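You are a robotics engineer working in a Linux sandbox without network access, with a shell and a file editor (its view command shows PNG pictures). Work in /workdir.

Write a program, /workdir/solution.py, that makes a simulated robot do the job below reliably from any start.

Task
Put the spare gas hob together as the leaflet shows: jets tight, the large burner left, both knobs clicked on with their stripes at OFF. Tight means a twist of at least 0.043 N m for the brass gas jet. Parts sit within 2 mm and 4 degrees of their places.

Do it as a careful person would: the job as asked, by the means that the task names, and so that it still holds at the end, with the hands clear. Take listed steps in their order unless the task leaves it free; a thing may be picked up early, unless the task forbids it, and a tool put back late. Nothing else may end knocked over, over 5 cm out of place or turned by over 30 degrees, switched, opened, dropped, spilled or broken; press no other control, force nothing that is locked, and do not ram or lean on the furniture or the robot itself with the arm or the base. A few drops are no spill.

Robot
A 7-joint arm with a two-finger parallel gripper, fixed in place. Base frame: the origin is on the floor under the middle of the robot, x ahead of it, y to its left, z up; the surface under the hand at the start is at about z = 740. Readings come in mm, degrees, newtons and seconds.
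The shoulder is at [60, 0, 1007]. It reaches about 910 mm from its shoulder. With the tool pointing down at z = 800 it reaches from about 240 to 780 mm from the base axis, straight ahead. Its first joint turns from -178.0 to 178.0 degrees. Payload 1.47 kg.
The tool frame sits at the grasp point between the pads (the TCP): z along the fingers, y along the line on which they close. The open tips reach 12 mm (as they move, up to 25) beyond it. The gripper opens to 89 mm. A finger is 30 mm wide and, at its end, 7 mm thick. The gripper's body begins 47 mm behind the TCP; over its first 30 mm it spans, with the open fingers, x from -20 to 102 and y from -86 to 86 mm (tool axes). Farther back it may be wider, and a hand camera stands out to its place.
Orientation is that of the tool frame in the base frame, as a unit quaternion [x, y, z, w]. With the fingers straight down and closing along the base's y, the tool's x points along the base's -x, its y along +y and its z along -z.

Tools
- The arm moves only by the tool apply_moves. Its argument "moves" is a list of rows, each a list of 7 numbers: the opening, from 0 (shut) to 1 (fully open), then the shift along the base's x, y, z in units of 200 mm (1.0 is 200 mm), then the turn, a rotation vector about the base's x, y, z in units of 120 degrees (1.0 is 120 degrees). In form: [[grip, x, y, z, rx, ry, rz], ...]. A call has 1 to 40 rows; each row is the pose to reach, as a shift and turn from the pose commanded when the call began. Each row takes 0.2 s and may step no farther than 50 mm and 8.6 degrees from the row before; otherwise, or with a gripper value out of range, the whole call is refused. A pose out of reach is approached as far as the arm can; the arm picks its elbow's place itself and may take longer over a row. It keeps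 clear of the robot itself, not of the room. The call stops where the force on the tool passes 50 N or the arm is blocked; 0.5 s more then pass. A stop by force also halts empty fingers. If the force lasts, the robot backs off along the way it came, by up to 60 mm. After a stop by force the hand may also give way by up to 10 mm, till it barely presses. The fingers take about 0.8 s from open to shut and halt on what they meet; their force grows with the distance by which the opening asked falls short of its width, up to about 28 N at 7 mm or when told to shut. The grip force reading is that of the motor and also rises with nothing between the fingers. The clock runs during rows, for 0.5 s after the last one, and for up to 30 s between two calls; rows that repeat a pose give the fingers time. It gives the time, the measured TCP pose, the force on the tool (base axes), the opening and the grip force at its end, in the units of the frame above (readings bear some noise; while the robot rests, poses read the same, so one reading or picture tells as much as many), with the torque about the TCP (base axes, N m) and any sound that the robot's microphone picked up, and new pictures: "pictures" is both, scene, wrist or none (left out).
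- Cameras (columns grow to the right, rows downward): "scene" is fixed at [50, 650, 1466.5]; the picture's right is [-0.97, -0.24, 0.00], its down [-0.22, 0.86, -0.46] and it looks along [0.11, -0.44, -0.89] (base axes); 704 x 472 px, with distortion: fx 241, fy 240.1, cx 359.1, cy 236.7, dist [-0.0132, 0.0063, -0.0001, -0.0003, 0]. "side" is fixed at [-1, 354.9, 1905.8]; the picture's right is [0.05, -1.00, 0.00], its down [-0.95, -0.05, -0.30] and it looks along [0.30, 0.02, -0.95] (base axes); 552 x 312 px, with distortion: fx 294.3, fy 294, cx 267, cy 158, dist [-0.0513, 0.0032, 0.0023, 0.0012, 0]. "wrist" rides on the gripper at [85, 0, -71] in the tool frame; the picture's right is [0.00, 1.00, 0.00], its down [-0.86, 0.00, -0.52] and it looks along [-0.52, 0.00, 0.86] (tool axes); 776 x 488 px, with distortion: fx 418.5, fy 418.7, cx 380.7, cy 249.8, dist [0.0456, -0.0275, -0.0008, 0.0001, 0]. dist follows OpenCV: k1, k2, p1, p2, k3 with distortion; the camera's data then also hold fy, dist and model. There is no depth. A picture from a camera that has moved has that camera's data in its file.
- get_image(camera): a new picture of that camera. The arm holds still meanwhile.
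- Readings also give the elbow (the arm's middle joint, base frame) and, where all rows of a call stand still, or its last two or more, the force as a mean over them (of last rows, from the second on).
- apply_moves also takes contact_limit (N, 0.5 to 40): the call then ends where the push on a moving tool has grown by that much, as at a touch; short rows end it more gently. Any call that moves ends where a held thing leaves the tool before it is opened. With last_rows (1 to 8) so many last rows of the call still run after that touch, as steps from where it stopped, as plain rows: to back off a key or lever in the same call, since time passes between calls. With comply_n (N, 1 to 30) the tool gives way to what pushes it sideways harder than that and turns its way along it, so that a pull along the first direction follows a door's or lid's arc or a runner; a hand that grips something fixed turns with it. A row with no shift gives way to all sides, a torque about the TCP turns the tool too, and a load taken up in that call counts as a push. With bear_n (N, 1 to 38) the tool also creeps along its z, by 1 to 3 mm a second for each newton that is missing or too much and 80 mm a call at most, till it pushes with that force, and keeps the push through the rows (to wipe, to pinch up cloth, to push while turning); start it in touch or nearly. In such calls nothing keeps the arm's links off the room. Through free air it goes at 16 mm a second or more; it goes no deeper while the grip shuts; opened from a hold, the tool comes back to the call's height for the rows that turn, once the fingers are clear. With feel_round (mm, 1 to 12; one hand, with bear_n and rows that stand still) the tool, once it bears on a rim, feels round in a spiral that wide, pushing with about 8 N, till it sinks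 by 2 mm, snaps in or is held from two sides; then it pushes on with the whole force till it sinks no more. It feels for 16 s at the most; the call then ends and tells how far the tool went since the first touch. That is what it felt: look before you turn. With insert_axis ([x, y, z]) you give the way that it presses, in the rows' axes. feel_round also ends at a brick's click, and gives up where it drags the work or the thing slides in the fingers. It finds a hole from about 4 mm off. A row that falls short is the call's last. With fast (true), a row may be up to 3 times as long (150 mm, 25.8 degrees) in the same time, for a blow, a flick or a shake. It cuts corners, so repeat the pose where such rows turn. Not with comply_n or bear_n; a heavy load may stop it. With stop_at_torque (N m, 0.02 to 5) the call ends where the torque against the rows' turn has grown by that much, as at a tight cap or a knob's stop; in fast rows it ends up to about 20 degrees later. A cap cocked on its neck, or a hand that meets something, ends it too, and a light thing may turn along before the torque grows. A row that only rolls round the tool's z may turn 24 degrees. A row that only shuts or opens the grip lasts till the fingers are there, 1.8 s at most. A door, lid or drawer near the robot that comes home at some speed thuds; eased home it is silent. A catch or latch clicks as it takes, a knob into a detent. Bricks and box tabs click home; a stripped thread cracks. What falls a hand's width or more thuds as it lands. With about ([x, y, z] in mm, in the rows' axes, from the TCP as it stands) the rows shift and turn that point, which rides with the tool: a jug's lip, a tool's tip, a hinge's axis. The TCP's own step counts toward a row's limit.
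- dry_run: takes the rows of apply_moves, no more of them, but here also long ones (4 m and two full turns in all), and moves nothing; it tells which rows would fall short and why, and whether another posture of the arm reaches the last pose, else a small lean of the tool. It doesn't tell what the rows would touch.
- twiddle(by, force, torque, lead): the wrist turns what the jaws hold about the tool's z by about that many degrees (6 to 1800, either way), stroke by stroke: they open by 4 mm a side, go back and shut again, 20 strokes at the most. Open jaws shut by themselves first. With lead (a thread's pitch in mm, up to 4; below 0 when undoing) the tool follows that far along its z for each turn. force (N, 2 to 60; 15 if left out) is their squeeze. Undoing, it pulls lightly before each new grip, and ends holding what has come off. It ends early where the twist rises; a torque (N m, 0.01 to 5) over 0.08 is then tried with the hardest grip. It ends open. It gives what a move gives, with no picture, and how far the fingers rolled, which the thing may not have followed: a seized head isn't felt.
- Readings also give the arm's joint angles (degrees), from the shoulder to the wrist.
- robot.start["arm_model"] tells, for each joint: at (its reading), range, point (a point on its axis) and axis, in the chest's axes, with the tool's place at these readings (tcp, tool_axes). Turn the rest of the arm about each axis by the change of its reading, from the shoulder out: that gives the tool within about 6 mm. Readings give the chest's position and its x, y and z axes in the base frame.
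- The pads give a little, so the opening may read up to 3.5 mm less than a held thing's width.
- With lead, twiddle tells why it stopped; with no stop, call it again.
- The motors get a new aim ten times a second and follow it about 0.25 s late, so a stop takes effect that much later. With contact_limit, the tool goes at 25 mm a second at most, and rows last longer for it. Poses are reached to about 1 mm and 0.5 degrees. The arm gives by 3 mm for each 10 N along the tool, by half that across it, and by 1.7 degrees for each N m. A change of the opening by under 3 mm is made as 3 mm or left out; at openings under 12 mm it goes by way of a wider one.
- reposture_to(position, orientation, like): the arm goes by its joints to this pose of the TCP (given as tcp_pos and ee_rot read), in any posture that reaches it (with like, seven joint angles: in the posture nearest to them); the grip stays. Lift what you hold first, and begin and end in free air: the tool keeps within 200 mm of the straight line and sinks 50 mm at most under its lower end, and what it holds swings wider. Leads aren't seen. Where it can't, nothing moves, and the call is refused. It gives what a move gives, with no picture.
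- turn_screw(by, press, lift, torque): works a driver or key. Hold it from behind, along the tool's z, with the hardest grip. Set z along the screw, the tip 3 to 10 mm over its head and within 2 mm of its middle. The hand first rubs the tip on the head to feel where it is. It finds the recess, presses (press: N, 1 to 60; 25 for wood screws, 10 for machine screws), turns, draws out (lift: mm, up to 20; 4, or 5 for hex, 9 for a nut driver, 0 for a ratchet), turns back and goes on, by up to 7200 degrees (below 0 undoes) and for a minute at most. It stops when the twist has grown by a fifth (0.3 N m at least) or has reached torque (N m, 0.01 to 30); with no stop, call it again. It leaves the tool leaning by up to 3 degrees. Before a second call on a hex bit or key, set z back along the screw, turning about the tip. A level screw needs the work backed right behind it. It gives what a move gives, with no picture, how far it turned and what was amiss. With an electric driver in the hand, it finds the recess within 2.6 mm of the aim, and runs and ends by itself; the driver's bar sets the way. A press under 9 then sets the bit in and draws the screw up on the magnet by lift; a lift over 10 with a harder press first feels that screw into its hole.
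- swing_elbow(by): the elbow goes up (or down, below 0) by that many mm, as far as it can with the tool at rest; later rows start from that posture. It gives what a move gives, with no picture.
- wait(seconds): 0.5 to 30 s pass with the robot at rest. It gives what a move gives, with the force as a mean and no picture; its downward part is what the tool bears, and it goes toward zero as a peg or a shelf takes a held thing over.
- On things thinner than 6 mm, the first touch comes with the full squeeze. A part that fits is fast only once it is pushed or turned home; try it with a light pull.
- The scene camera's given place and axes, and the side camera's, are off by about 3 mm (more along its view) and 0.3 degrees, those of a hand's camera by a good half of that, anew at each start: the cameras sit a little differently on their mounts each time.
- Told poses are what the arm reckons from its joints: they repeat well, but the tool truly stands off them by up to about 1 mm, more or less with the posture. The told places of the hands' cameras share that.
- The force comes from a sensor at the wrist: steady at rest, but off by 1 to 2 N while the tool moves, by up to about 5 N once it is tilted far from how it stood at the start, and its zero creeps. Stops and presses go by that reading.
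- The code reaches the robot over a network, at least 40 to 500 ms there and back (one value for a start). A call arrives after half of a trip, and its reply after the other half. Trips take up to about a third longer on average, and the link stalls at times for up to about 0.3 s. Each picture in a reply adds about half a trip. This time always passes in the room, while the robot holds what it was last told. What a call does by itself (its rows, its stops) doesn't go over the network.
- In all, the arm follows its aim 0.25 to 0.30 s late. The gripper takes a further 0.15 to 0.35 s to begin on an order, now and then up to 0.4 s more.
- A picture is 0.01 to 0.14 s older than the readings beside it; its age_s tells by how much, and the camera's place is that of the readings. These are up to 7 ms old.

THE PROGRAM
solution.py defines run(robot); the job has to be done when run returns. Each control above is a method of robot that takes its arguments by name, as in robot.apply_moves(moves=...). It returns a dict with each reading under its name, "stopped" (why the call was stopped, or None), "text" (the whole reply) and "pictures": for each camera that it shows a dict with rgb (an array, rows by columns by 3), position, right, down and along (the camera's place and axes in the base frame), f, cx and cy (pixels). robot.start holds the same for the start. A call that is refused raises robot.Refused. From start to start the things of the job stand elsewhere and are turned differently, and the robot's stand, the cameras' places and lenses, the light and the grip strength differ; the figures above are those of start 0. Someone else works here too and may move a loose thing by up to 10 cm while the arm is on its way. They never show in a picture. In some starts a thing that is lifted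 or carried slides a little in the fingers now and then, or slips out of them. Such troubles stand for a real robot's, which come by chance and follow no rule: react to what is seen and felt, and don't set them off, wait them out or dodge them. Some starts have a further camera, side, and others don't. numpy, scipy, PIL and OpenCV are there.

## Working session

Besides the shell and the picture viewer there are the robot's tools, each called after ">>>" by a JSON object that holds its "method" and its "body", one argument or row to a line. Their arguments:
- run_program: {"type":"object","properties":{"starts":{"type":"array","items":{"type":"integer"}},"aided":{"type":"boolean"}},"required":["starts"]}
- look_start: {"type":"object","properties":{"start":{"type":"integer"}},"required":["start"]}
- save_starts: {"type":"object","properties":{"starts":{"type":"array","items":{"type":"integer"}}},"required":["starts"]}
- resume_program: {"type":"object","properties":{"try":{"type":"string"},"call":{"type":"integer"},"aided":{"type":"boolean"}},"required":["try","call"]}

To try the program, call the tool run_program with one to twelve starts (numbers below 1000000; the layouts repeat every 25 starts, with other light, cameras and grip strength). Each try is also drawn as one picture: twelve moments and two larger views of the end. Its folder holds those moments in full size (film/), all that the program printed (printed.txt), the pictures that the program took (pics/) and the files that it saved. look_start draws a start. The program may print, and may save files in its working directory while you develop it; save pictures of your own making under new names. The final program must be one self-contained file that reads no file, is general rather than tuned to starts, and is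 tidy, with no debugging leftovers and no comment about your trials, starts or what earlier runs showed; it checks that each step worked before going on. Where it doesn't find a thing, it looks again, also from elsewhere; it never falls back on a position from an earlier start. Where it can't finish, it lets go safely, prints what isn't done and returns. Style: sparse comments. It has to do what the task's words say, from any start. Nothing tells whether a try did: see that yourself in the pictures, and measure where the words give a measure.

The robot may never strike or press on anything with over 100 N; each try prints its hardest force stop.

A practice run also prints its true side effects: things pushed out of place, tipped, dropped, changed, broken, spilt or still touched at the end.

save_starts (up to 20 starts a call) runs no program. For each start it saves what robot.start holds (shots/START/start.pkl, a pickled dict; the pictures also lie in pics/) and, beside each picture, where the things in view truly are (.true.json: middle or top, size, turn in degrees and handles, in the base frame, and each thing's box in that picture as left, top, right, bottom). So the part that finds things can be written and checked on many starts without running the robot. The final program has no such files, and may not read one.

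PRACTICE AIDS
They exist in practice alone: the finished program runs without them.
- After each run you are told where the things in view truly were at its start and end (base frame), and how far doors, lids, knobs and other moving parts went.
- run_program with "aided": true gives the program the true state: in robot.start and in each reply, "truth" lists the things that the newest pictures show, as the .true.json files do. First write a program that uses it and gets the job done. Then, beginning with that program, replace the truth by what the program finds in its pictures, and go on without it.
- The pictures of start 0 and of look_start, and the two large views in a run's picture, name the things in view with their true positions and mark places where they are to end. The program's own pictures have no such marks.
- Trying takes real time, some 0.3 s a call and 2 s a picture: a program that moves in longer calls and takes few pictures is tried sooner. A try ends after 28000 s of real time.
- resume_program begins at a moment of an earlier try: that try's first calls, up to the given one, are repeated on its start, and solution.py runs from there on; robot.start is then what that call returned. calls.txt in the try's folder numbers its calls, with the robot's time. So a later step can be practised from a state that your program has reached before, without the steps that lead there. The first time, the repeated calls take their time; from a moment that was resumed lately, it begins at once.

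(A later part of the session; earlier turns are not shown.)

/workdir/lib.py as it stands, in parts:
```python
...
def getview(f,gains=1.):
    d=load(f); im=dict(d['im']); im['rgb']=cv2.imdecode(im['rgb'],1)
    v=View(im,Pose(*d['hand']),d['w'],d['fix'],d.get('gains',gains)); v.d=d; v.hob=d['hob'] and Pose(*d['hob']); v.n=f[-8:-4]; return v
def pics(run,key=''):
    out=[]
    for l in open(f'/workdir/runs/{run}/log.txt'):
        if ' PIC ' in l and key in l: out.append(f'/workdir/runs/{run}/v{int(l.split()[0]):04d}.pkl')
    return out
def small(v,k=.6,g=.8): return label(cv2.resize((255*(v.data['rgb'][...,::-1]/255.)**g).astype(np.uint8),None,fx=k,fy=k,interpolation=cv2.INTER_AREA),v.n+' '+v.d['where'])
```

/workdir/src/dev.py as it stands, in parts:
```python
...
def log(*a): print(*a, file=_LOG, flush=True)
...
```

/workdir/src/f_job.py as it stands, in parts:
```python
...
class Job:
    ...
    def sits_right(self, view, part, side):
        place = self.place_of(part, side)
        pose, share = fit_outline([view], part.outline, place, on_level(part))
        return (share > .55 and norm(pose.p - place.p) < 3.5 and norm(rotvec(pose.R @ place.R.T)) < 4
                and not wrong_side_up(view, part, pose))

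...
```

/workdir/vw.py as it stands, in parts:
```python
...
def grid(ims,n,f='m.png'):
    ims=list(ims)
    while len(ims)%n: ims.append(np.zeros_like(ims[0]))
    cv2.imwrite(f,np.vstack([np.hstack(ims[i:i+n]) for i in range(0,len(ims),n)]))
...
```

```bash
cd /workdir && cat > ev.sh <<'E'
#!/bin/bash
# ev.sh RUNDIR [width]: events round troubles
grep -E "^(!!|## (examine|look_round|choose_grasp|resting_hand|advance|in_hand|is_fast)|## sits_right.*False|[0-9]+ .*(REFUSED|crack))" runs/$1/log.txt | awk '/^!!/{t=1} {if(t||/DONE/)print} /DONE/{t=0}' | sed -E 's/ mine \S+$//; s/^## //; s/\.0([],])/\1/g' | cut -c1-${2:-170}
E
chmod +x ev.sh; ./ev.sh 025_start1
```

```text
!! advance the jet is no longer where it was
examine jet at [12, -196, -50] -> [-42, -171.8, -43] tilt 90 err [-0.3, -0.6, -0] true tilt 90 yaw -117.0
choose_grasp ready False w 18 twist 4 pitch 0 roll -0 slack 310 intr 0
!! advance the jet is no longer where it was
examine jet at [-42, -172, -50] -> [-42.1, -171.6, -43] tilt 90 err [-0.3, -0.3, 0] true tilt 90 yaw -117.0
choose_grasp ready False w 18 twist 4 pitch 0 roll -0 slack 308 intr 0
!! advance the jet is no longer where it was
examine jet at [-42, -172, -50] -> [-42, -171.6, -43] tilt 90 err [-0.2, -0.4, -0] true tilt 90 yaw -117.0
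choose_grasp ready False w 18 twist 2 pitch 0 roll -0 slack 307 intr 0
resting_hand at [0, -112, 0] head 8 pitch 0 tilt 90
examine jet at [1, -112, 0] -> [0.9, -112.8, 7] tilt 90 err [-0.4, -1, 0] true tilt 90 yaw -127.0
choose_grasp ready False w 14 twist -89 pitch 0 roll 0 slack 245 intr 0
resting_hand at [0, -112, 0] head 90 pitch -0 tilt 90
examine jet at [-0, -112, 0] -> [0, -112.6, 7] tilt 90 err [0.1, -1.2, 0] true tilt 90 yaw 45.0
choose_grasp ready False w 14 twist 87 pitch 70 roll 0 slack 190 intr 0
resting_hand at [0, -112, 0] head 93 pitch -20 tilt 0
examine jet at [0, -112, 0] -> [0.8, -112, 9] tilt 0 err [0.1, -1.4, 0] true tilt 0 yaw -30.0
choose_grasp ready True w 14 twist 0 pitch 0 roll 0 slack 243 intr 0
in_hand jet shift -0.9 share 0.93 TRUE shift [-0, -1, 0] tilt 0
in_hand jet shift -0.6 share 0.85 TRUE shift [0.4, -0.3, -0.3] tilt 0
is_fast True
advance DONE jet -1 setbacks 3.75 t 295.6 cpu 16
advance DONE jet 1 setbacks 0.5 t 467.7 cpu 24
advance DONE mixing tube -1 setbacks 0 t 505.6 cpu 30
!! DROPPED mixing tube row 5 of 6 hand [88, 0, 79] ([74, -31, 13], 'tilt', 90)
!! advance the held thing left the tool
look_round half 99 [75, -31, 13] tilt 90 | [75, -31, 13] tilt 88 | [74, -32, 13] tilt 82 cpu 41
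examine_fallen mixing tube at [88, 0, 0] -> [75.3, -31.4, 13] tilt 90 err [0.8, -1.1, -0] true tilt 90 yaw 113.0
choose_grasp ready False w 26 twist -20 pitch 0 roll -0 slack 165 intr 0
resting_hand at [0, -112, 0] head -90 pitch 0 tilt 90
look_round half 99 [0, -116, 13] tilt 90 | [0, -116, 13] tilt 90 | [0, -116, 13] tilt 90 cpu 46
examine_fallen mixing tube at [-0, -112, 0] -> [0.2, -116.3, 13] tilt 90 err [0.6, -1.2, -0] true tilt 90 yaw 45.0
choose_grasp ready False w 26 twist 86 pitch 70 roll 0 slack 200 intr 0
resting_hand at [0, -112, 0] head 92 pitch -20 tilt 0
look_round half 99 [0, -112, 13] tilt 1 | [1, -114, 12] tilt 9 | [5, -108, 17] tilt 11 cpu 50
examine mixing tube at [1, -112, -0] -> [0.2, -111.3, 13] tilt 0 
examine_fallen mixing tube at [-0, -112, 0] -> [0.2, -111.3, 13] tilt 0 
choose_grasp ready True w 26 twist 0 pitch 0 roll 0 slack 242 intr 0
in_hand mixing tube shift -0.9 share 0.72 TRUE shift [-0.5, -1.3, 0.1] tilt 180
in_hand mixing tube shift 3.0 share 0.74 TRUE shift [0, -1.4, -0.8] tilt 180
!! advance the mixing tube has slid in the fingers
resting_hand at [0, -112, 0] head 6 pitch -0 tilt 0
look_round half 99 [1, -111, 11] tilt 8 | [-0, -112, 13] tilt 1 | [-0, -115, 13] tilt 12 cpu 55
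examine_fallen mixing tube at [-0, -111, 0] -> [1.2, -110.9, 11.5] tilt 8 
choose_grasp ready False w 26 twist -43 pitch 0 roll 0 slack 242 intr 0
resting_hand at [0, -112, 0] head -37 pitch -8 tilt 0
look_round half 99 [0, -112, 12] tilt 11 | [-1, -114, 13] tilt 1 | [-1, -118, 13] tilt 17 cpu 61
examine_fallen mixing tube at [0, -111, 0] -> [0.4, -111.9, 11.9] tilt 11 err [2.9, -1.2, -1.1] true tilt 180 yaw 1.0
choose_grasp ready False w 26 twist -44 pitch 0 roll 0 slack 243 intr 0
resting_hand at [0, -112, 0] head -38 pitch -11 tilt 0
look_round half 99 [-2, -115, 13] tilt 1 | [1, -113, 12] tilt 14 | [-0, -116, 9] tilt 90 cpu 67
examine mixing tube at [-2, -115, -0] -> [-1.9, -114.5, 13] tilt 0 err [0.4, -0.4, 0] true tilt 180 yaw 0.0
examine_fallen mixing tube at [1, -112, 0] -> [-1.9, -114.5, 13] tilt 0 err [0.4, -0.4, 0] true tilt 180 yaw 0.0
choose_grasp ready True w 26 twist 0 pitch 0 roll 0 slack 245 intr 0
in_hand mixing tube shift 0.4 share 0.76 TRUE shift [-0.1, -0.8, 0.6] tilt 180
in_hand mixing tube shift -2.8 share 0.60 TRUE shift [0.3, -1.1, 0.3] tilt 180
!! advance the mixing tube has slid in the fingers
resting_hand at [0, -112, 0] head 6 pitch 0 tilt 0
look_round half 99 [1, -112, 13] tilt 1 | [2, -111, 12] tilt 8 | [6, -108, 17] tilt 11 cpu 73
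examine mixing tube at [1, -112, -0] -> [0.8, -111.4, 13] tilt 0 err [0.5, -1, 0] true tilt 180 yaw -1.0
examine_fallen mixing tube at [1, -111, 0] -> [0.8, -111.4, 13] tilt 0 err [0.5, -1, 0] true tilt 180 yaw -1.0
choose_grasp ready True w 26 twist 0 pitch 0 roll 0 slack 242 intr 0
in_hand mixing tube shift -0.5 share 0.80 TRUE shift [0.4, -0.9, 0.1] tilt 180
in_hand mixing tube shift 4.0 share 0.80 TRUE shift [-0.8, -0.7, 0.7] tilt 179
!! advance the mixing tube has slid in the fingers
resting_hand at [0, -112, 0] head 6 pitch -0 tilt 0
look_round half 99 [0, -112, 13] tilt 1 | [2, -110, 12] tilt 8 | [3, -114, 14] tilt 15 cpu 78
examine mixing tube at [1, -112, -0] -> [0.5, -111.4, 13] tilt 0 err [0.4, -0.8, 0] true tilt 180 yaw 0.0
examine_fallen mixing tube at [1, -111, 0] -> [0.5, -111.4, 13] tilt 0 err [0.4, -0.8, 0] true tilt 180 yaw 0.0
choose_grasp ready True w 26 twist 0 pitch 0 roll 0 slack 242 intr 0
in_hand mixing tube shift -1.1 share 0.80 TRUE shift [-0.1, -1, 0.2] tilt 180
in_hand mixing tube shift 3.1 share 0.76 TRUE shift [0.5, -0.9, -0.4] tilt 180
advance DONE mixing tube 1 setbacks 5.0 t 918.6 cpu 80
!! DROPPED drip ring row 5 of 7 hand [-36, 12, 77] ([-118, -17, 25], 'tilt', 23)
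!! advance the held thing left the tool
look_round half 99 [-117, -17, 22] tilt 16 cpu 86
examine_fallen drip ring at [-88, -1, 0] -> [-117.2, -16.9, 22.1] tilt 16 err [0.8, -0.9, -2.9] true tilt 23 yaw -72.0
choose_grasp ready True w 3 twist 4 pitch 4 roll 15 slack 146 intr 0
in_hand drip ring shift -0.2 share 0.71 TRUE shift [1.1, -0.2, -0.7] tilt 16
in_hand drip ring shift 0.2 share 0.84 TRUE shift [0.6, -1.1, -0.7] tilt 0
advance DONE drip ring -1 setbacks 1 t 990.5 cpu 87
advance DONE drip ring 1 setbacks 0 t 1073.5 cpu 92
!! DROPPED large crown row 6 of 15 hand [155, -77, 71] ([239, -86, -41], 'tilt', 0)
!! advance the held thing left the tool
look_round half 99 [240, -86, -40] tilt 1 | [240, -86, -40] tilt 1 | [240, -86, -40] tilt 1 cpu 104
look_round half 15 [240, -86, -40] tilt 1 | [240, -86, -40] tilt 1 | [240, -86, -40] tilt 1 cpu 109
examine large crown at [240, -86, -49] -> [239.8, -86.2, -41] tilt 0 err [0.4, -1.1, 0] true tilt 0 yaw -101.0
examine_fallen large crown at [156, -77, 0] -> [239.8, -86.2, -41] tilt 0 err [0.4, -1.1, 0] true tilt 0 yaw -101.0
choose_grasp ready True w 58 twist -15 pitch 0 roll 0 slack 190 intr 0
in_hand large crown shift -0.5 share 0.92 TRUE shift [-0.5, -1, 0.7] tilt 0
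in_hand large crown shift -1.3 share 0.94 TRUE shift [-0.2, -0.5, 0.3] tilt 0
advance DONE large crown -1 setbacks 1 t 1189.1 cpu 110
advance DONE small crown 1 setbacks 0 t 1220.5 cpu 112
advance DONE large cap -1 setbacks 0 t 1257.4 cpu 114
!! DROPPED small cap row 10 of 11 hand [88, 1, 99] ([14, -33, 8], 'tilt', 180)
!! advance the held thing left the tool
look_round half 99 [15, -33, 7] tilt 178 | [15, -33, 7] tilt 178 | [15, -33, 7] tilt 178 cpu 122
look_round half 15 [15, -33, 7] tilt 180 | [15, -33, 7] tilt 180 | [15, -33, 7] tilt 180 cpu 126
examine_fallen small cap at [88, -0, 0] -> [15.4, -33, 7] tilt 180 err [0.4, -1, -1] true tilt 180 yaw 162.0
choose_grasp ready False w 44 twist 79 pitch 0 roll -0 slack 166 intr 0
resting_hand at [0, -112, 0] head 85 pitch -0 tilt 180
look_round half 99 [-0, -112, 8] tilt 179 | [-0, -112, 7] tilt 180 | [-0, -112, 8] tilt 178 cpu 134
examine_fallen small cap at [-0, -112, 0] -> [-0.2, -112, 7] tilt 180 err [0.5, -0.8, -1] true tilt 180 yaw 165.0
choose_grasp ready False w 44 twist 92 pitch 70 roll 0 slack 168 intr 0
resting_hand at [0, -112, 0] head 128 pitch -42 tilt 68
look_round half 99 [-20, -129, 6] tilt 0 | [-20, -129, 6] tilt 0 | [-20, -129, 6] tilt 0 cpu 142
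examine small cap at [-20, -129, -2] -> [-19.8, -129.1, 7.5] tilt 0 err [0.6, -1.1, -0.5] true tilt 0 yaw -29.0
examine_fallen small cap at [-0, -111, 0] -> [-19.8, -129.1, 7.5] tilt 0 err [0.6, -1.1, -0.5] true tilt 0 yaw -29.0
choose_grasp ready True w 44 twist 0 pitch 0 roll 0 slack 257 intr 0
in_hand small cap shift 0.6 share 0.85 TRUE shift [0.5, -1.5, -0.1] tilt 0
in_hand small cap shift 0.5 share 0.94 TRUE shift [-0.2, -1.3, 0.2] tilt 0
advance DONE small cap 1 setbacks 1.5 t 1466.8 cpu 142
advance DONE pan support -1 setbacks 0 t 1501.2 cpu 148
!! DROPPED pan support row 6 of 7 hand [89, -42, 145] ([75, -9, 37], 'tilt', 5)
!! advance the held thing left the tool
look_round half 99 [75, -9, 38] tilt 5 cpu 244
examine pan support at [77, -8, 10] -> None
examine_fallen pan support at [88, 0, 0] -> [74.9, -9.4, 37.6] tilt 5 err [0.3, -0.4, 0.6] true tilt 5 yaw -43.0
choose_grasp ready True w 8 twist 4 pitch 2 roll 5 slack 190 intr 0
in_hand pan support shift -0.4 share 0.75 TRUE shift [0.8, -1.2, 0.5] tilt 5
in_hand pan support shift -0.8 share 0.77 TRUE shift [-0.1, -1.9, 0.7] tilt 1
advance DONE pan support 1 setbacks 1 t 1595.7 cpu 245
!! DROPPED knob row 5 of 18 hand [-149, -201, 115] ([-154, -216, -37], 'tilt', 0)
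!! advance the held thing left the tool
look_round half 99 [-154, -216, -36] tilt 3 | [-153, -216, -36] tilt 7 | [-154, -216, -39] tilt 175 cpu 258
examine knob at [-153, -216, -50] -> [-153.8, -215.9, -36.5] tilt 0 err [0.5, -0.4, 0.5] true tilt 0 yaw 82.0
examine_fallen knob at [-148, -201, -50] -> [-153.8, -215.9, -36.5] tilt 0 err [0.5, -0.4, 0.5] true tilt 0 yaw 82.0
choose_grasp ready True w 12 twist 99 pitch 0 roll 0 slack 301 intr 0
in_hand knob shift 2.8 share 0.86 TRUE shift [0.5, 0.3, -0.6] tilt 0
in_hand knob shift 2.6 share 0.86 TRUE shift [0.4, -0.6, -0.2] tilt 0
advance DONE knob -1 setbacks 1 t 1717.5 cpu 259
!! DROPPED knob row 6 of 14 hand [47, -154, 115] ([63, -168, -37], 'tilt', 0)
!! advance the held thing left the tool
look_round half 99  cpu 282
examine knob at [47, -153, -50] -> [63.8, -168.9, -36.5] tilt 0 err [-0.5, -1.2, 0.5] true tilt 0 yaw 161.0
examine_fallen knob at [47, -153, -50] -> [63.8, -168.9, -36.5] tilt 0 err [-0.5, -1.2, 0.5] true tilt 0 yaw 161.0
choose_grasp ready False w 36 twist 2 pitch 10 roll 0 slack 358 intr 0
resting_hand at [0, -112, 0] head 8 pitch 10 tilt 0
look_round half 99 [0, -111, 14] tilt 1 | [0, -111, 14] tilt 1 | [-0, -111, 14] tilt 5 cpu 303
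examine knob at [-0, -111, 1] -> [0.1, -111, 13.5] tilt 0 err [0.4, -1.2, 0.5] true tilt 0 yaw 170.0
examine_fallen knob at [-0, -111, 0] -> [0.1, -111, 13.5] tilt 0 err [0.4, -1.2, 0.5] true tilt 0 yaw 170.0
choose_grasp ready True w 12 twist -152 pitch 0 roll 0 slack 241 intr 0
in_hand knob shift 2.7 share 0.86 TRUE shift [-1.2, 0.5, -0.5] tilt 0
in_hand knob shift 2.1 share 0.86 TRUE shift [-0.7, -0.4, 0] tilt 0
advance DONE knob 1 setbacks 1.25 t 1964.4 cpu 305
```

```bash
cd /workdir && ./ev.sh 025_start2
```

```text
!! DROPPED jet row 0 of 7 hand [-6, -156, 57] ([-7, -176, -43], 'tilt', 90)
!! advance the held thing left the tool
examine jet at [-7, -157, -50] -> [-6.1, -175, -43] tilt 90 err [0.9, 0.3, -0] true tilt 90 yaw -92.0
choose_grasp ready False w 14 twist 134 pitch -20 roll 0 slack 302 intr 1
!! advance the jet is no longer where it was
examine jet at [-6, -175, -50] -> [-5.9, -175.3, -43] tilt 90 err [0.8, -0, -0] true tilt 90 yaw -92.0
choose_grasp ready False w 14 twist 134 pitch -20 roll 0 slack 302 intr 0
!! advance the jet is no longer where it was
examine jet at [-6, -175, -50] -> [-6.2, -174.9, -43] tilt 90 err [0.9, 0.3, -0] true tilt 90 yaw -92.0
choose_grasp ready False w 14 twist 134 pitch -20 roll 0 slack 302 intr 1
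!! advance the jet is no longer where it was
examine jet at [-6, -175, -50] -> [-6, -175, -43] tilt 90 err [0.9, 0.2, 0] true tilt 90 yaw -92.0
choose_grasp ready False w 14 twist 134 pitch -20 roll 0 slack 302 intr 1
resting_hand at [-0, -112, 0] head 90 pitch -20 tilt 90
examine jet at [0, -112, 0] -> [-0.7, -111.9, 7] tilt 90 err [0.3, 0.2, 0] true tilt 90 yaw -134.0
choose_grasp ready False w 14 twist 95 pitch 70 roll 0 slack 93 intr 0
resting_hand at [-0, -112, 0] head 93 pitch -20 tilt 0
examine jet at [-0, -111, 0] -> [0.3, -111.9, 9] tilt 0 err [0, -0.6, 0] true tilt 0 yaw 168.0
choose_grasp ready True w 14 twist 0 pitch 0 roll 0 slack 174 intr 0
in_hand jet shift -0.8 share 0.93 TRUE shift [0.6, -0.5, 0] tilt 0
in_hand jet shift -0.2 share 1.00 TRUE shift [-0.4, -2.3, 0.4] tilt 0
is_fast True
advance DONE jet -1 setbacks 4.5 t 319.5 cpu 17
advance DONE jet 1 setbacks 0.5 t 530.4 cpu 24
advance DONE mixing tube -1 setbacks 0 t 565.7 cpu 31
advance DONE mixing tube 1 setbacks 0 t 602.8 cpu 37
advance DONE drip ring -1 setbacks 0 t 636.8 cpu 39
advance DONE drip ring 1 setbacks 0 t 698.0 cpu 41
!! DROPPED large crown row 12 of 13 hand [-88, 1, 71] ([-89, 0, 27], 'tilt', 0)
!! advance the held thing left the tool
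look_round half 99 [-88, 1, 29] tilt 4 | [-88, 1, 29] tilt 4 | [-88, 1, 29] tilt 4 cpu 52
examine large crown at [-89, 0, 20] -> None
examine_fallen large crown at [-88, 0, 0] -> [-88.3, 0.5, 28.7] tilt 4 err [0.7, -0.5, 1.7] true tilt 0 yaw 159.0
choose_grasp ready False w 58 twist -3 pitch 0 roll -3 slack 58 intr 0
resting_hand at [0, -112, 0] head -5 pitch 2 tilt 0
look_round half 99 [1, -109, 10] tilt 1 | [1, -109, 10] tilt 1 | [1, -109, 10] tilt 1 cpu 64
examine large crown at [1, -109, 1] -> [0.4, -109.5, 9] tilt 0 err [0.6, 0.1, 0] true tilt 0 yaw 145.0
examine_fallen large crown at [0, -111, 0] -> [0.4, -109.5, 9] tilt 0 err [0.6, 0.1, 0] true tilt 0 yaw 145.0
choose_grasp ready True w 58 twist 0 pitch 0 roll 0 slack 172 intr 0
in_hand large crown shift -0.6 share 0.88 TRUE shift [-0.8, -0.7, 0.1] tilt 0
in_hand large crown shift -0.8 share 0.90 TRUE shift [-0.6, -0.9, 0.4] tilt 0
advance DONE large crown -1 setbacks 1.25 t 843.6 cpu 65
advance DONE small crown 1 setbacks 0 t 877.7 cpu 68
!! DROPPED large cap row 11 of 14 hand [-88, 1, 85] ([-8, -41, 8], 'tilt', 3)
!! advance the held thing left the tool
look_round half 99 [-6, -42, 7] tilt 8 | [-6, -41, 5] tilt 16 | [-5, -38, 8] tilt 22 cpu 77
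look_round half 15 [-7, -41, 7] tilt 3 | [-6, -41, 7] tilt 6 | [-6, -41, 7] tilt 6 cpu 81
examine large cap at [-7, -41, -0] -> [-7, -41, 7.5] tilt 0 err [0.9, -0.3, -0.5] true tilt 3 yaw -120.0
examine_fallen large cap at [-88, -1, 0] -> [-7, -41, 7.5] tilt 0 err [0.9, -0.3, -0.5] true tilt 3 yaw -120.0
choose_grasp ready True w 60 twist 30 pitch 0 roll 0 slack 104 intr 0
in_hand large cap shift 0.6 share 0.76 TRUE shift [0.7, -1, -0.1] tilt 3
in_hand large cap shift -1.0 share 0.69 TRUE shift [-0.2, -1.1, -0.3] tilt 3
advance DONE large cap -1 setbacks 1 t 984.5 cpu 82
advance DONE small cap 1 setbacks 0 t 1028.3 cpu 84
!! DROPPED pan support row 0 of 5 hand [-165, -54, 133] ([-249, -29, 4], 'tilt', 21)
!! advance the held thing left the tool
look_round half 99  cpu 179
examine pan support at [-165, -11, 0] -> None
examine_fallen pan support at [-165, -11, 0] -> None
look_round half 99  cpu 269
examine pan support at [-88, -40, 0] -> None
examine_fallen pan support at [-88, -40, 0] -> None
look_round half 99  cpu 358
examine pan support at [88, -40, 0] -> None
examine_fallen pan support at [88, -40, 0] -> None
look_round half 99 [395, 20, -21] tilt 0 cpu 446
examine pan support at [395, 20, -49] -> [395, 19.7, -22] tilt 0 err [0.2, -1.5, 0] true tilt 0 yaw -80.0
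examine_fallen pan support at [396, 22, -50] -> [395, 19.7, -22] tilt 0 err [0.2, -1.5, 0] true tilt 0 yaw -80.0
choose_grasp ready True w 8 twist -4 pitch 10 roll 0 slack 10 intr 0
look_round half 99 [396, -61, -20] tilt 1 cpu 533
examine pan support at [396, -60, -48] -> [395.3, -60.1, -22] tilt 0 err [0.1, -1.2, 0] true tilt 0 yaw -80.0
examine_fallen pan support at [396, -59, -50] -> [395.3, -60.1, -22] tilt 0 err [0.1, -1.2, 0] true tilt 0 yaw -80.0
choose_grasp ready True w 8 twist -0 pitch 0 roll 0 slack 35 intr 0
in_hand pan support shift -0.2 share 0.50 TRUE shift [0, -1.1, 0.1] tilt 0
in_hand pan support shift -0.8 share 0.54 TRUE shift [0, -0.9, -0.3] tilt 0
advance DONE pan support -1 setbacks 1.25 t 1344.0 cpu 533
!! advance the pan support is not to be found
!! GAVE UP the pan support is not to be found
examine knob at [-150, -198, -50] -> [-154.6, -197.4, -36.5] tilt 0 err [1, 0.3, 0.5] true tilt 0 yaw -25.0
choose_grasp ready True w 12 twist 4 pitch 0 roll 0 slack 244 intr 0
!! DROPPED knob row 0 of 3 hand [-87, -118, 115] ([116, -241, -37], 'tilt', 0)
!! advance the held thing left the tool
look_round half 99  cpu 825
examine knob at [-88, -118, 0] -> None
examine_fallen knob at [-88, -118, 0] -> None
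look_round half 99 [-149, 21, 44] tilt 75 cpu 841
look_round half 15 [-173, 31, 18] tilt 117 cpu 846
examine_fallen knob at [-88, -40, 0] -> [-172.8, 30.8, 17.1] tilt 127 err [-12.7, 396.7, 54.1] true tilt 0 yaw 117.0
choose_grasp ready False w 36 twist 77 pitch 0 roll 0 slack 14 intr 4
!! advance the fingers did not get the knob
744 apply_moves REFUSED row 1 steps farther than a row can; nothing moved
```

```bash
cd /workdir && ./ev.sh 025_start4 150 | grep -v "^examine \|^in_hand.*share 0.[6-9]"; tail -12 runs/025_start2/log.txt | cut -c1-220
```

```text
advance DONE jet -1 setbacks 0.5 t 206.6 cpu 10
advance DONE jet 1 setbacks 0.5 t 397.0 cpu 17
!! DROPPED mixing tube row 1 of 5 hand [-91, -37, 70] ([-102, -129, 13], 'tilt', 0)
!! advance the held thing left the tool
look_round half 99 [-102, -129, 13] tilt 1 | [-102, -129, 14] tilt 1 | [-102, -127, 14] tilt 7 cpu 28
look_round half 15 [-102, -129, 13] tilt 1 | [-100, -127, 14] tilt 14 | [-99, -130, 15] tilt 15 cpu 30
examine_fallen mixing tube at [-92, -37, 0] -> [-102.1, -129.2, 13] tilt 0 err [-0.2, -0.3, 0] true tilt 0 yaw 49.0
choose_grasp ready True w 26 twist -30 pitch 0 roll 0 slack 179 intr 0
in_hand mixing tube shift -1.0 share 1.00 TRUE shift [0.7, -0.3, -0.1] tilt 0
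advance DONE mixing tube -1 setbacks 1 t 482.8 cpu 31
!! DROPPED mixing tube row 2 of 5 hand [88, 1, 80] ([122, -92, 13], 'tilt', 0)
!! advance the held thing left the tool
look_round half 99 [123, -91, 14] tilt 4 | [123, -92, 13] tilt 2 | [124, -91, 15] tilt 10 cpu 46
look_round half 15 [122, -93, 13] tilt 1 | [124, -91, 13] tilt 8 | [122, -96, 14] tilt 16 cpu 48
examine_fallen mixing tube at [88, -0, 0] -> [122.5, -92.9, 13] tilt 0 err [-0.1, -0.7, 0] true tilt 0 yaw -6.0
choose_grasp ready True w 26 twist 0 pitch 0 roll 0 slack 169 intr 0
in_hand mixing tube shift 1.1 share 1.00 TRUE shift [0.5, 0.3, 1] tilt 0
advance DONE mixing tube 1 setbacks 1 t 608.0 cpu 49
!! DROPPED drip ring row 5 of 6 hand [-36, 13, 77] ([-111, -9, 27], 'tilt', 26)
!! advance the held thing left the tool
look_round half 99 [-111, -9, 28] tilt 26 cpu 55
examine_fallen drip ring at [-88, 1, 0] -> [-110.8, -9.1, 28.1] tilt 26 err [0.1, -0, 1.1] true tilt 26 yaw -52.0
choose_grasp ready True w 3 twist 3 pitch 3 roll 26 slack 69 intr 0
advance DONE drip ring -1 setbacks 1 t 674.0 cpu 55
advance DONE drip ring 1 setbacks 0 t 744.1 cpu 61
!! DROPPED large crown row 5 of 14 hand [168, -61, 71] ([234, -73, -39], 'tilt', 6)
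!! advance the held thing left the tool
look_round half 99 [234, -73, -38] tilt 7 | [234, -73, -38] tilt 7 | [234, -73, -38] tilt 7 cpu 73
look_round half 15 [234, -73, -39] tilt 7 | [234, -73, -38] tilt 7 | [234, -73, -39] tilt 7 cpu 78
examine_fallen large crown at [168, -61, 0] -> [234.2, -73.8, -41] tilt 0 err [-0.5, -0.7, -2] true tilt 6 yaw -108.0
choose_grasp ready True w 58 twist -30 pitch 0 roll 0 slack 133 intr 0
in_hand large crown shift 0.4 share 0.53 TRUE shift [0.2, 0.3, -1.7] tilt 6
in_hand large crown shift -2.4 share 0.51 TRUE shift [0.2, -0.1, -1.9] tilt 6
!! advance the large crown has slid in the fingers
resting_hand at [-0, -112, 0] head 8 pitch 0 tilt 0
look_round half 99 [-0, -112, 10] tilt 2 | [-1, -112, 10] tilt 1 | [-0, -112, 10] tilt 1 cpu 87
examine_fallen large crown at [-0, -112, 0] -> [-1.3, -111.9, 9] tilt 0 err [-0.5, -0, 0] true tilt 0 yaw -53.0
choose_grasp ready True w 58 twist 0 pitch 0 roll 0 slack 187 intr 0
advance DONE large crown -1 setbacks 2 t 917.3 cpu 88
!! DROPPED small crown row 10 of 15 hand [7, -28, 85] ([-88, 1, 27], 'tilt', 0)
!! advance the held thing left the tool
look_round half 99 [-63, -110, 16] tilt 178 | [-65, -103, 14] tilt 140 | [-61, -108, 11] tilt 169 cpu 99
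look_round half 15 [-63, -110, 9] tilt 178 | [-63, -110, 12] tilt 171 | [-63, -109, 10] tilt 153 cpu 104
examine_fallen small crown at [8, -29, 0] -> [-63.2, -110, 9] tilt 180 err [-0.1, -0.1, 0] true tilt 180 yaw 43.0
choose_grasp ready False w 42 twist -27 pitch 0 roll -0 slack 174 intr 0
resting_hand at [-0, -112, 0] head -20 pitch -0 tilt 180
look_round half 99 [1, -110, 9] tilt 178 | [0, -109, 10] tilt 157 | [1, -110, 14] tilt 173 cpu 113
examine_fallen small crown at [0, -112, 0] -> [1.4, -110.2, 9] tilt 180 err [-0.4, -0.7, 0] true tilt 180 yaw 41.0
choose_grasp ready False w 42 twist 89 pitch 70 roll 0 slack 132 intr 0
resting_hand at [-0, -112, 0] head 126 pitch -42 tilt 68
look_round half 99 [-34, -87, 21] tilt 74 | [-32, -81, 22] tilt 90 | [-34, -85, 20] tilt 108 cpu 121
look_round half 15 [-34, -86, 21] tilt 73 | [-34, -86, 21] tilt 46 | [-34, -85, 20] tilt 107 cpu 126
examine_fallen small crown at [-0, -112, 0] -> [-33.9, -86.3, 20.9] tilt 73 err [-0.6, 0.1, 0.9] true tilt 73 yaw -34.0
choose_grasp ready False w 42 twist -27 pitch -20 roll 0 slack 66 intr 0
resting_hand at [-0, -112, 0] head -20 pitch 38 tilt 15
look_round half 99 [0, -114, 9] tilt 1 | [0, -114, 10] tilt 1 | [0, -114, 10] tilt 2 cpu 135
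examine_fallen small crown at [0, -111, 0] -> [0.4, -114.2, 9] tilt 0 err [0.1, -0.8, 0] true tilt 0 yaw -4.0
choose_grasp ready True w 42 twist 0 pitch 0 roll 0 slack 189 intr 0
!! resting_hand the small crown cannot be put down
resting_hand at [-0, -112, 0] head -3 pitch 0 tilt 0
look_round half 99 [-4, -108, 10] tilt 2 | [-4, -108, 10] tilt 2 | [-4, -108, 10] tilt 2 cpu 145
examine_fallen small crown at [-4, -108, 0] -> [-4, -107.5, 9] tilt 0 err [-0.8, -0.7, 0] true tilt 0 yaw -14.0
choose_grasp ready True w 42 twist 0 pitch 0 roll 0 slack 186 intr 0
advance DONE small crown 1 setbacks 2.75 t 1250.0 cpu 145
advance DONE large cap -1 setbacks 0 t 1287.9 cpu 147
advance DONE small cap 1 setbacks 0 t 1319.7 cpu 149
!! DROPPED pan support row 5 of 7 hand [-88, -42, 134] ([-115, -8, 37], 'tilt', 6)
!! advance the held thing left the tool
look_round half 99 [-115, -8, 37] tilt 5 cpu 245
examine_fallen pan support at [-88, 0, 0] -> [-114.9, -8.1, 37.5] tilt 5 err [-0.1, -0.4, 0.5] true tilt 6 yaw -42.0
choose_grasp ready True w 8 twist -14 pitch 2 roll 5 slack 106 intr 0
advance DONE pan support -1 setbacks 1.25 t 1446.6 cpu 246
advance DONE pan support 1 setbacks 0 t 1537.9 cpu 339
!! DROPPED knob row 0 of 18 hand [-157, -190, 115] ([-163, -206, -37], 'tilt', 0)
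!! advance the held thing left the tool
look_round half 99 [-163, -206, -36] tilt 0 | [-164, -206, -38] tilt 108 | [-164, -204, -36] tilt 13 cpu 351
examine_fallen knob at [-157, -190, -50] -> [-162.8, -205.8, -36.5] tilt 0 err [0.3, -0.3, 0.5] true tilt 0 yaw 98.0
choose_grasp ready True w 12 twist 115 pitch 0 roll 0 slack 240 intr 0
advance DONE knob -1 setbacks 1 t 1653.6 cpu 352
advance DONE knob 1 setbacks 0.25 t 1809.5 cpu 377
736 rise.go._send2 t 1810.0 [434.0, 596.8, 922.4] F [1.6, 0.0, -0.2] Mz 0.07 w 8.1 q [58, 66, 2, 21, -2, 92, -76] out of reach, approached as far as the arm can: row 3 (row 3: the arm is stretched; short by 20.0 mm and 0
737 rise.go._send2 t 1811.0 [433.2, 595.9, 929.2] F [2.0, -0.2, 0.2] Mz 0.04 w 8.1 q [58, 65, 2, 22, -2, 92, -76] out of reach, approached as far as the arm can: row 1 (row 1: the arm is stretched; short by 14.0 mm and 0
738 rise.go._send2 t 1812.8 [431.8, 594.5, 942.5] F [2.2, 0.6, 0.3] Mz 0.05 w 2.1 q [58, 65, 2, 20, -2, 94, -76] 
739 travel.go._send2 t 1814.1 [443.7, 568.9, 945.5] F [1.4, -0.3, 0.2] Mz 0.04 w 2.1 q [55, 77, 1, -3, 2, 105, -67] out of reach, approached as far as the arm can: row 2 (row 2: joint 4 at its end (1 is at the shoulder);
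740 descend.go._send2 t 1815.2 [444.2, 567.8, 946.9] F [1.8, -0.2, 0.0] Mz 0.06 w 2.1 q [55, 77, 1, -3, 2, 105, -66] out of reach, approached as far as the arm can: row 1 (row 1: joint 4 at its end (1 is at the shoulder)
741 PIC watch_hob.look.look_at
## hob_unmoved False 0
## track_hob False 0 [540.8, 449.7, 790.0] -44.97 err [0.9, -2.0] 0.03
742 travel.go._send2 t 1817.5 [446.0, 566.5, 946.3] F [2.0, 0.2, 0.1] Mz 0.07 w 88.9 q [54, 77, 1, -3, 2, 105, -66] out of reach, approached as far as the arm can: row 1 (row 1: joint 4 at its end (1 is at the shoulder);
743 descend.go._send2 t 1818.6 [446.6, 565.1, 947.5] F [1.9, 0.1, 0.3] Mz 0.06 w 88.9 q [54, 77, 1, -4, 2, 105, -65] out of reach, approached as far as the arm can: row 1 (row 1: joint 4 at its end (1 is at the shoulder)
744 apply_moves REFUSED row 1 steps farther than a row can; nothing moved
745 rise.go._send2 t 1819.9 [446.4, 564.9, 950.0] F [1.8, -0.1, 0.0] Mz 0.06 w 88.9 q [54, 77, 1, -3, 2, 105, -65] 
```

```bash
cd /workdir && ./ev.sh 025_start7 150 | grep -v "^examine "
```

```text
advance DONE jet -1 setbacks 0.5 t 223.0 cpu 10
advance DONE jet 1 setbacks 0.5 t 417.9 cpu 18
!! DROPPED mixing tube row 1 of 8 hand [10, -126, 71] ([46, -170, -37], 'tilt', 0)
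!! advance the held thing left the tool
look_round half 99 [45, -170, -37] tilt 2 | [46, -169, -37] tilt 2 | [46, -169, -36] tilt 5 cpu 28
look_round half 15 [45, -170, -37] tilt 1 | [46, -172, -37] tilt 8 | [48, -167, -36] tilt 16 cpu 30
examine_fallen mixing tube at [10, -126, 0] -> [45.6, -169.7, -37] tilt 0 err [0, 0, 0] true tilt 0 yaw 59.0
choose_grasp ready False w 26 twist 10 pitch 0 roll 0 slack 255 intr 0
resting_hand at [-0, -112, 0] head 7 pitch -0 tilt 0
look_round half 99 [-0, -112, 13] tilt 1 | [1, -109, 13] tilt 14 | [3, -110, 14] tilt 17 cpu 40
examine_fallen mixing tube at [-0, -112, 0] -> [-0.1, -111.3, 13] tilt 0 err [0.7, 0, 0] true tilt 0 yaw 65.0
choose_grasp ready True w 26 twist 0 pitch 0 roll 0 slack 195 intr 0
in_hand mixing tube shift -0.1 share 1.00 TRUE shift [-0.7, 0.1, -0.2] tilt 0
in_hand mixing tube shift 0.5 share 1.00 TRUE shift [-0.8, -0.4, 0.7] tilt 1
advance DONE mixing tube -1 setbacks 1.25 t 583.1 cpu 41
advance DONE mixing tube 1 setbacks 0 t 656.5 cpu 51
!! DROPPED drip ring row 4 of 7 hand [-34, 6, 78] ([-244, -80, -32], 'tilt', 14)
!! advance the held thing left the tool
look_round half 99  cpu 57
examine_fallen drip ring at [-88, -0, 0] -> None
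look_round half 99  cpu 61
examine_fallen drip ring at [-88, -40, 0] -> None
look_round half 99  cpu 66
examine_fallen drip ring at [88, -40, 0] -> None
look_round half 99 [308, -236, -42] tilt 1 | [308, -237, -36] tilt 9 | [309, -234, -30] tilt 13 cpu 71
examine_fallen drip ring at [307, -237, -50] -> [308, -236.8, -42.5] tilt 0 err [-0.6, -0.4, 0.5] true tilt 0 yaw 91.0
choose_grasp ready True w 3 twist -6 pitch 0 roll 0 slack 203 intr 0
in_hand drip ring shift 0.8 share 0.80 TRUE shift [1, 0, -0] tilt 0
in_hand drip ring shift 0.6 share 0.64 TRUE shift [0.2, -1.3, 1] tilt 1
advance DONE drip ring -1 setbacks 1 t 854.1 cpu 71
!! advance the drip ring has slid in the fingers
resting_hand at [308, -237, -50] head -35 pitch 0 tilt 0
look_round half 99 [310, -236, -42] tilt 1 cpu 82
examine_fallen drip ring at [309, -236, -50] -> [309.6, -235.9, -42.5] tilt 0 err [0.2, -0, 0.5] true tilt 0 yaw -77.0
choose_grasp ready True w 3 twist -6 pitch 0 roll 0 slack 201 intr 0
in_hand drip ring shift -0.0 share 0.79 TRUE shift [0.5, -1.2, -0.3] tilt 0
in_hand drip ring shift -0.4 share 0.81 TRUE shift [-0, -0.6, -0.3] tilt 1
advance DONE drip ring 1 setbacks 1 t 1008.2 cpu 83
advance DONE large crown -1 setbacks 0 t 1054.5 cpu 86
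advance DONE small crown 1 setbacks 0 t 1092.7 cpu 89
advance DONE large cap -1 setbacks 0 t 1134.5 cpu 91
advance DONE small cap 1 setbacks 0 t 1169.4 cpu 93
advance DONE pan support -1 setbacks 0 t 1203.6 cpu 100
advance DONE pan support 1 setbacks 0 t 1236.4 cpu 106
!! DROPPED knob row 1 of 6 hand [-99, -149, 114] ([-99, -202, -37], 'tilt', 0)
!! advance the held thing left the tool
look_round half 99 [-98, -202, -36] tilt 3 | [-99, -196, -32] tilt 34 cpu 119
look_round half 15 [-98, -202, -36] tilt 1 | [-99, -201, -30] tilt 26 | [-97, -207, -39] tilt 128 cpu 124
examine_fallen knob at [-99, -149, 0] -> [-97.6, -201.7, -36.5] tilt 0 err [-0, -1, 0.5] true tilt 0 yaw 177.0
choose_grasp ready True w 12 twist -102 pitch 0 roll 0 slack 283 intr 0
in_hand knob shift 3.5 share 0.88 TRUE shift [0.1, -0.4, -0.6] tilt 0
in_hand knob shift 3.0 share 0.86 TRUE shift [-0.6, 0.2, -0.6] tilt 0
advance DONE knob -1 setbacks 1 t 1372.9 cpu 125
!! DROPPED knob row 12 of 18 hand [177, -177, 115] ([159, -174, -37], 'tilt', 0)
!! advance the held thing left the tool
look_round half 99 [159, -175, -36] tilt 2 cpu 150
examine_fallen knob at [177, -176, -50] -> [159.2, -174.9, -36.5] tilt 0 err [-0.5, -0.4, 0.5] true tilt 0 yaw 133.0
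choose_grasp ready False w 36 twist 23 pitch 0 roll 0 slack 228 intr 0
resting_hand at [-0, -112, 0] head 21 pitch -0 tilt 0
look_round half 99 [-0, -111, 14] tilt 1 | [-0, -111, 14] tilt 0 | [2, -112, 13] tilt 19 cpu 164
examine_fallen knob at [0, -111, 0] -> [-0.1, -110.9, 13.5] tilt 0 err [0, -0, 0.5] true tilt 0 yaw 152.0
choose_grasp ready True w 12 twist -114 pitch 0 roll 0 slack 193 intr 0
in_hand knob shift 3.4 share 0.88 TRUE shift [-0.2, 0.1, -0.3] tilt 0
in_hand knob shift 3.1 share 0.86 TRUE shift [0.3, -1, 0.6] tilt 0
advance DONE knob 1 setbacks 1.25 t 1608.7 cpu 166
```

```bash
cd /workdir; grep -n "PIC" runs/025_start1/log.txt | sed -n 14,20p; grep -n -B1 "in_hand mixing" runs/025_start1/log.txt | grep PIC | head; grep -n "DROPPED pan" -A40 runs/025_start2/log.txt | grep PIC | head -8; grep -n "pitch -42" -A32 runs/025_start4/log.txt | sed -E 's/ q \[[^]]*\]//' | cut -c1-170
```

```text
35:33 PIC find.examine.look_at
41:37 PIC _jrun2.advance.grip
45:40 PIC watch_hob.look.look_at
49:43 PIC find.examine.look_at
54:48 PIC find.examine.look_at
61:53 PIC _jrun2.advance.grip
66:57 PIC watch_hob.look.look_at
280-230 PIC advance.put_in_place.carry_to_hob
388-314 PIC advance.put_in_place.carry_to_hob
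472-381 PIC advance.put_in_place.carry_to_hob
508-408 PIC advance.put_in_place.carry_to_hob
554-445 PIC advance.put_in_place.carry_to_hob
644-489 PIC watch_hob.look.look_at
647-491 PIC examine_fallen.look_round.look_at
650-494 PIC examine_fallen.look_round.look_at
652-496 PIC examine_fallen.look_round.look_at
655-498 PIC examine_fallen.examine.look_at
659-500 PIC examine_fallen.look_round.look_at
661-502 PIC examine_fallen.look_round.look_at
663-504 PIC examine_fallen.look_round.look_at
646:## resting_hand at [-0.0, -112.0, 0.0] head 126 pitch -42 tilt 68
647-506 rise.go._send2 t 1052.3 [396.0, 415.8, 854.4] F [1.1, -0.3, 0.4] Mz 0.12 w 41.2 
648-507 rise.go._send2 t 1053.4 [397.3, 415.9, 874.4] F [0.8, -0.4, 0.1] Mz 0.07 w 41.2 
649-508 travel.go._send2 t 1057.2 [363.0, 428.0, 873.9] F [1.0, -0.1, 0.2] Mz -0.02 w 41.2 
650-509 swing_elbow t 1058.4 [363.2, 427.8, 873.8] F [1.0, -0.6, 0.1] Mz 0.04 w 41.2 out of reach, approached as far as the arm can: row 1
651-510 descend.go._send2 t 1060.8 [362.8, 428.0, 836.0] F [1.2, -0.4, 0.2] Mz 0.02 w 41.2 
652-511 lower.go._send2 t 1064.3 [363.0, 428.4, 819.1] F [0.9, -0.7, 1.0] Mz 0.04 w 41.2 stopped in row 14: TOUCH
653-512 let_go.grip._send2 t 1065.7 [363.0, 428.4, 819.1] F [0.9, -0.5, 0.7] Mz 0.04 w 50.4 
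654-513 rise.go._send2 t 1067.0 [362.4, 428.0, 923.0] F [1.3, -0.2, 0.7] Mz -0.01 w 50.4 
655-514 travel.go._send2 t 1069.5 [365.3, 460.3, 924.0] F [1.4, -0.1, 0.9] Mz 0.01 w 2.3 
656-515 swing_elbow t 1070.8 [365.3, 460.0, 924.1] F [0.9, -0.4, 0.8] Mz 0.0 w 2.3 out of reach, approached as far as the arm can: row 1
657-516 PIC examine_fallen.look_round.look_at
658-517 travel.go._send2 t 1075.2 [422.1, 417.1, 923.1] F [0.8, -0.4, 1.0] Mz 0.01 w 2.3 
659-518 swing_elbow t 1076.4 [421.9, 417.0, 923.4] F [0.9, -0.3, 0.8] Mz 0.01 w 2.3 out of reach, approached as far as the arm can: row 1
660-519 PIC examine_fallen.look_round.look_at
661-520 travel.go._send2 t 1079.2 [370.2, 408.2, 928.7] F [1.1, 0.0, 1.1] Mz 0.06 w 2.3 
662-521 PIC examine_fallen.look_round.look_at
663-## look_round half 99 [-34.0, -87.0, 21.0] tilt 74 | [-32.0, -81.0, 22.0] tilt 90 | [-34.0, -85.0, 20.0] tilt 108 cpu 121
664-522 travel.go._send2 t 1090.3 [363.8, 490.4, 922.3] F [0.8, -0.5, 0.9] Mz 0.02 w 2.3 
665-523 descend.go._send2 t 1091.8 [362.8, 490.3, 905.1] F [0.6, -0.8, 0.5] Mz 0.02 w 2.3 
666-524 PIC examine_fallen.look_round.look_at
667-525 rise.go._send2 t 1093.0 [362.6, 490.5, 921.9] F [0.8, -0.2, 0.9] Mz 0.01 w 2.3 
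668-526 travel.go._send2 t 1097.2 [404.7, 462.2, 923.3] F [1.1, -0.5, 0.8] Mz 0.01 w 2.3 
669-527 swing_elbow t 1098.3 [404.6, 462.4, 923.2] F [0.9, -0.3, 1.0] Mz 0.01 w 2.3 out of reach, approached as far as the arm can: row 1
670-528 descend.go._send2 t 1099.9 [404.5, 462.2, 905.1] F [1.0, -0.3, 0.8] Mz 0.02 w 2.3 
671-529 PIC examine_fallen.look_round.look_at
672-530 rise.go._send2 t 1101.1 [405.1, 462.4, 923.0] F [0.8, -0.4, 1.0] Mz 0.0 w 2.3 
673-531 travel.go._send2 t 1103.6 [364.5, 447.2, 923.5] F [1.2, -0.1, 1.0] Mz 0.07 w 2.3 
674-532 descend.go._send2 t 1105.3 [363.4, 447.2, 905.6] F [0.9, -0.2, 0.9] Mz 0.06 w 2.3 
675-533 PIC examine_fallen.look_round.look_at
676-## look_round half 15 [-34.0, -86.0, 21.0] tilt 73 | [-34.0, -86.0, 21.0] tilt 46 | [-34.0, -85.0, 20.0] tilt 107 cpu 126
677-## examine_fallen small crown at [-0.0, -112.0, 0.0] -> [-33.9, -86.3, 20.9] tilt 73 err [-0.6, 0.1, 0.9] true tilt 73 yaw -34.0 mine 117.7
678-## choose_grasp ready False w 42 twist -27 pitch -20 roll 0 slack 66 intr 0
```

```bash
cd /workdir && cat > t31.py <<'E'
exec(open('lib.py').read())
V=lambda r,n:getview(f'runs/{r}/v{n:04d}.pkl')
g2=pics('025_start2','advance.grip')
ims=[small(V('025_start1',37),.62),small(getview(g2[1]),.62),small(V('025_start1',314),.62),small(V('025_start2',491),.62),small(V('025_start2',494),.62),small(V('025_start2',496),.62),small(V('025_start4',516),.62),small(V('025_start4',521),.62),small(V('025_start1',230),.62)]
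grid(ims,3)
E
python3 t31.py; awk '$1+0>0{last=$1} last>=533 && last<=610' runs/025_start4/log.txt | grep -E "^(##|!!)|TOUCH|F \[[^]]*[0-9][0-9]\.[0-9]" | sed -E 's/ q \[[^]]*\]//' | cut -c1-150; grep "## track_hob" runs/025_start4/log.txt | cut -c1-90 | tail -14
```

```text
## look_round half 15 [-34.0, -86.0, 21.0] tilt 73 | [-34.0, -86.0, 21.0] tilt 46 | [-34.0, -85.0, 20.0] tilt 107 cpu 126
## examine_fallen small crown at [-0.0, -112.0, 0.0] -> [-33.9, -86.3, 20.9] tilt 73 err [-0.6, 0.1, 0.9] true tilt 73 yaw -34.0 mine 117.7
## choose_grasp ready False w 42 twist -27 pitch -20 roll 0 slack 66 intr 0
## resting_hand at [-0.0, -112.0, 0.0] head -20 pitch 38 tilt 15
545 lower.go._send2 t 1137.4 [376.6, 421.7, 820.8] F [0.7, -0.4, 1.1] Mz 0.03 w 42.0 stopped in row 15: TOUCH
## look_round half 99 [0.0, -114.0, 9.0] tilt 1 | [0.0, -114.0, 10.0] tilt 1 | [0.0, -114.0, 10.0] tilt 2 cpu 135
## examine small crown at [0.0, -114.0, 0.0] -> [0.4, -114.2, 9.0] tilt 0 err [0.1, -0.8, 0.0] true tilt 0 yaw -4.0 mine 0.0
## examine_fallen small crown at [0.0, -111.0, 0.0] -> [0.4, -114.2, 9.0] tilt 0 err [0.1, -0.8, 0.0] true tilt 0 yaw -4.0 mine 0.0
## choose_grasp ready True w 42 twist 0 pitch 0 roll 0 slack 189 intr 0
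## hob_unmoved False 1
## hob_unmoved False 4
## hob_unmoved False 3
!! resting_hand the small crown cannot be put down
## resting_hand at [-0.0, -112.0, 0.0] head -3 pitch 0 tilt 0
579 lower.go._send2 t 1196.9 [383.9, 425.3, 816.2] F [1.0, -0.3, 0.9] Mz 0.01 w 41.6 stopped in row 15: TOUCH
## track_hob True 3 [461.0, 500.6, 790.0] -43.42 err [0.1, -1.6] -0.42
## look_round half 99 [-4.0, -108.0, 10.0] tilt 2 | [-4.0, -108.0, 10.0] tilt 2 | [-4.0, -108.0, 10.0] tilt 2 cpu 145
## examine small crown at [-4.0, -107.0, 1.0] -> [-4.0, -107.5, 9.0] tilt 0 err [-0.8, -0.7, 0.0] true tilt 0 yaw -14.0 mine 0.0
## examine_fallen small crown at [-4.0, -108.0, 0.0] -> [-4.0, -107.5, 9.0] tilt 0 err [-0.8, -0.7, 0.0] true tilt 0 yaw -14.0 mine 0.0
## choose_grasp ready True w 42 twist 0 pitch 0 roll 0 slack 186 intr 0
## in_hand small crown shift -0.2 share 0.94 TRUE shift [0.4, 0.4, 0.2] tilt 0
## in_hand small crown shift -1.0 share 0.94 TRUE shift [0.0, 1.1, 0.2] tilt 0
607 lower.go._send2 t 1248.7 [525.6, 440.8, 834.8] F [0.6, 0.2, 0.6] Mz 0.01 w 41.6 stopped in row 12: TOUCH
## lower_home short 0.2
## advance DONE small crown 1 setbacks 2.75 t 1250.0 cpu 145
## track_hob True 3 [462.1, 504.6, 790.0] -44.74 err [-0.8, -1.2] 0.26
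## track_hob True 3 [462.2, 504.5, 790.0] -44.76 err [-0.7, -1.2] 0.24
## track_hob True 3 [462.2, 504.5, 790.0] -44.76 err [-0.7, -1.2] 0.24
## track_hob True 2 [462.2, 504.5, 790.0] -44.76 err [-0.7, -1.2] 0.24
## track_hob True 3 [461.0, 500.6, 790.0] -43.42 err [0.1, -1.6] -0.42
## track_hob True 3 [461.0, 500.6, 790.0] -43.41 err [0.1, -1.6] -0.41
## track_hob True 3 [461.0, 500.4, 790.0] -43.41 err [0.1, -1.8] -0.41
## track_hob True 3 [460.9, 500.4, 790.0] -43.41 err [0.1, -1.8] -0.41
## track_hob True 2 [460.9, 500.4, 790.0] -43.41 err [0.1, -1.8] -0.41
## track_hob True 2 [460.9, 500.4, 790.0] -43.41 err [0.1, -1.8] -0.41
## track_hob True 1 [460.9, 500.4, 790.0] -43.41 err [0.1, -1.8] -0.41
## track_hob True 1 [460.9, 500.4, 790.0] -43.41 err [0.1, -1.8] -0.41
## track_hob True 1 [460.9, 500.4, 790.0] -43.41 err [0.1, -1.8] -0.41
## track_hob True 1 [460.9, 500.4, 790.0] -43.41 err [-0.9, -1.8] -0.41
```

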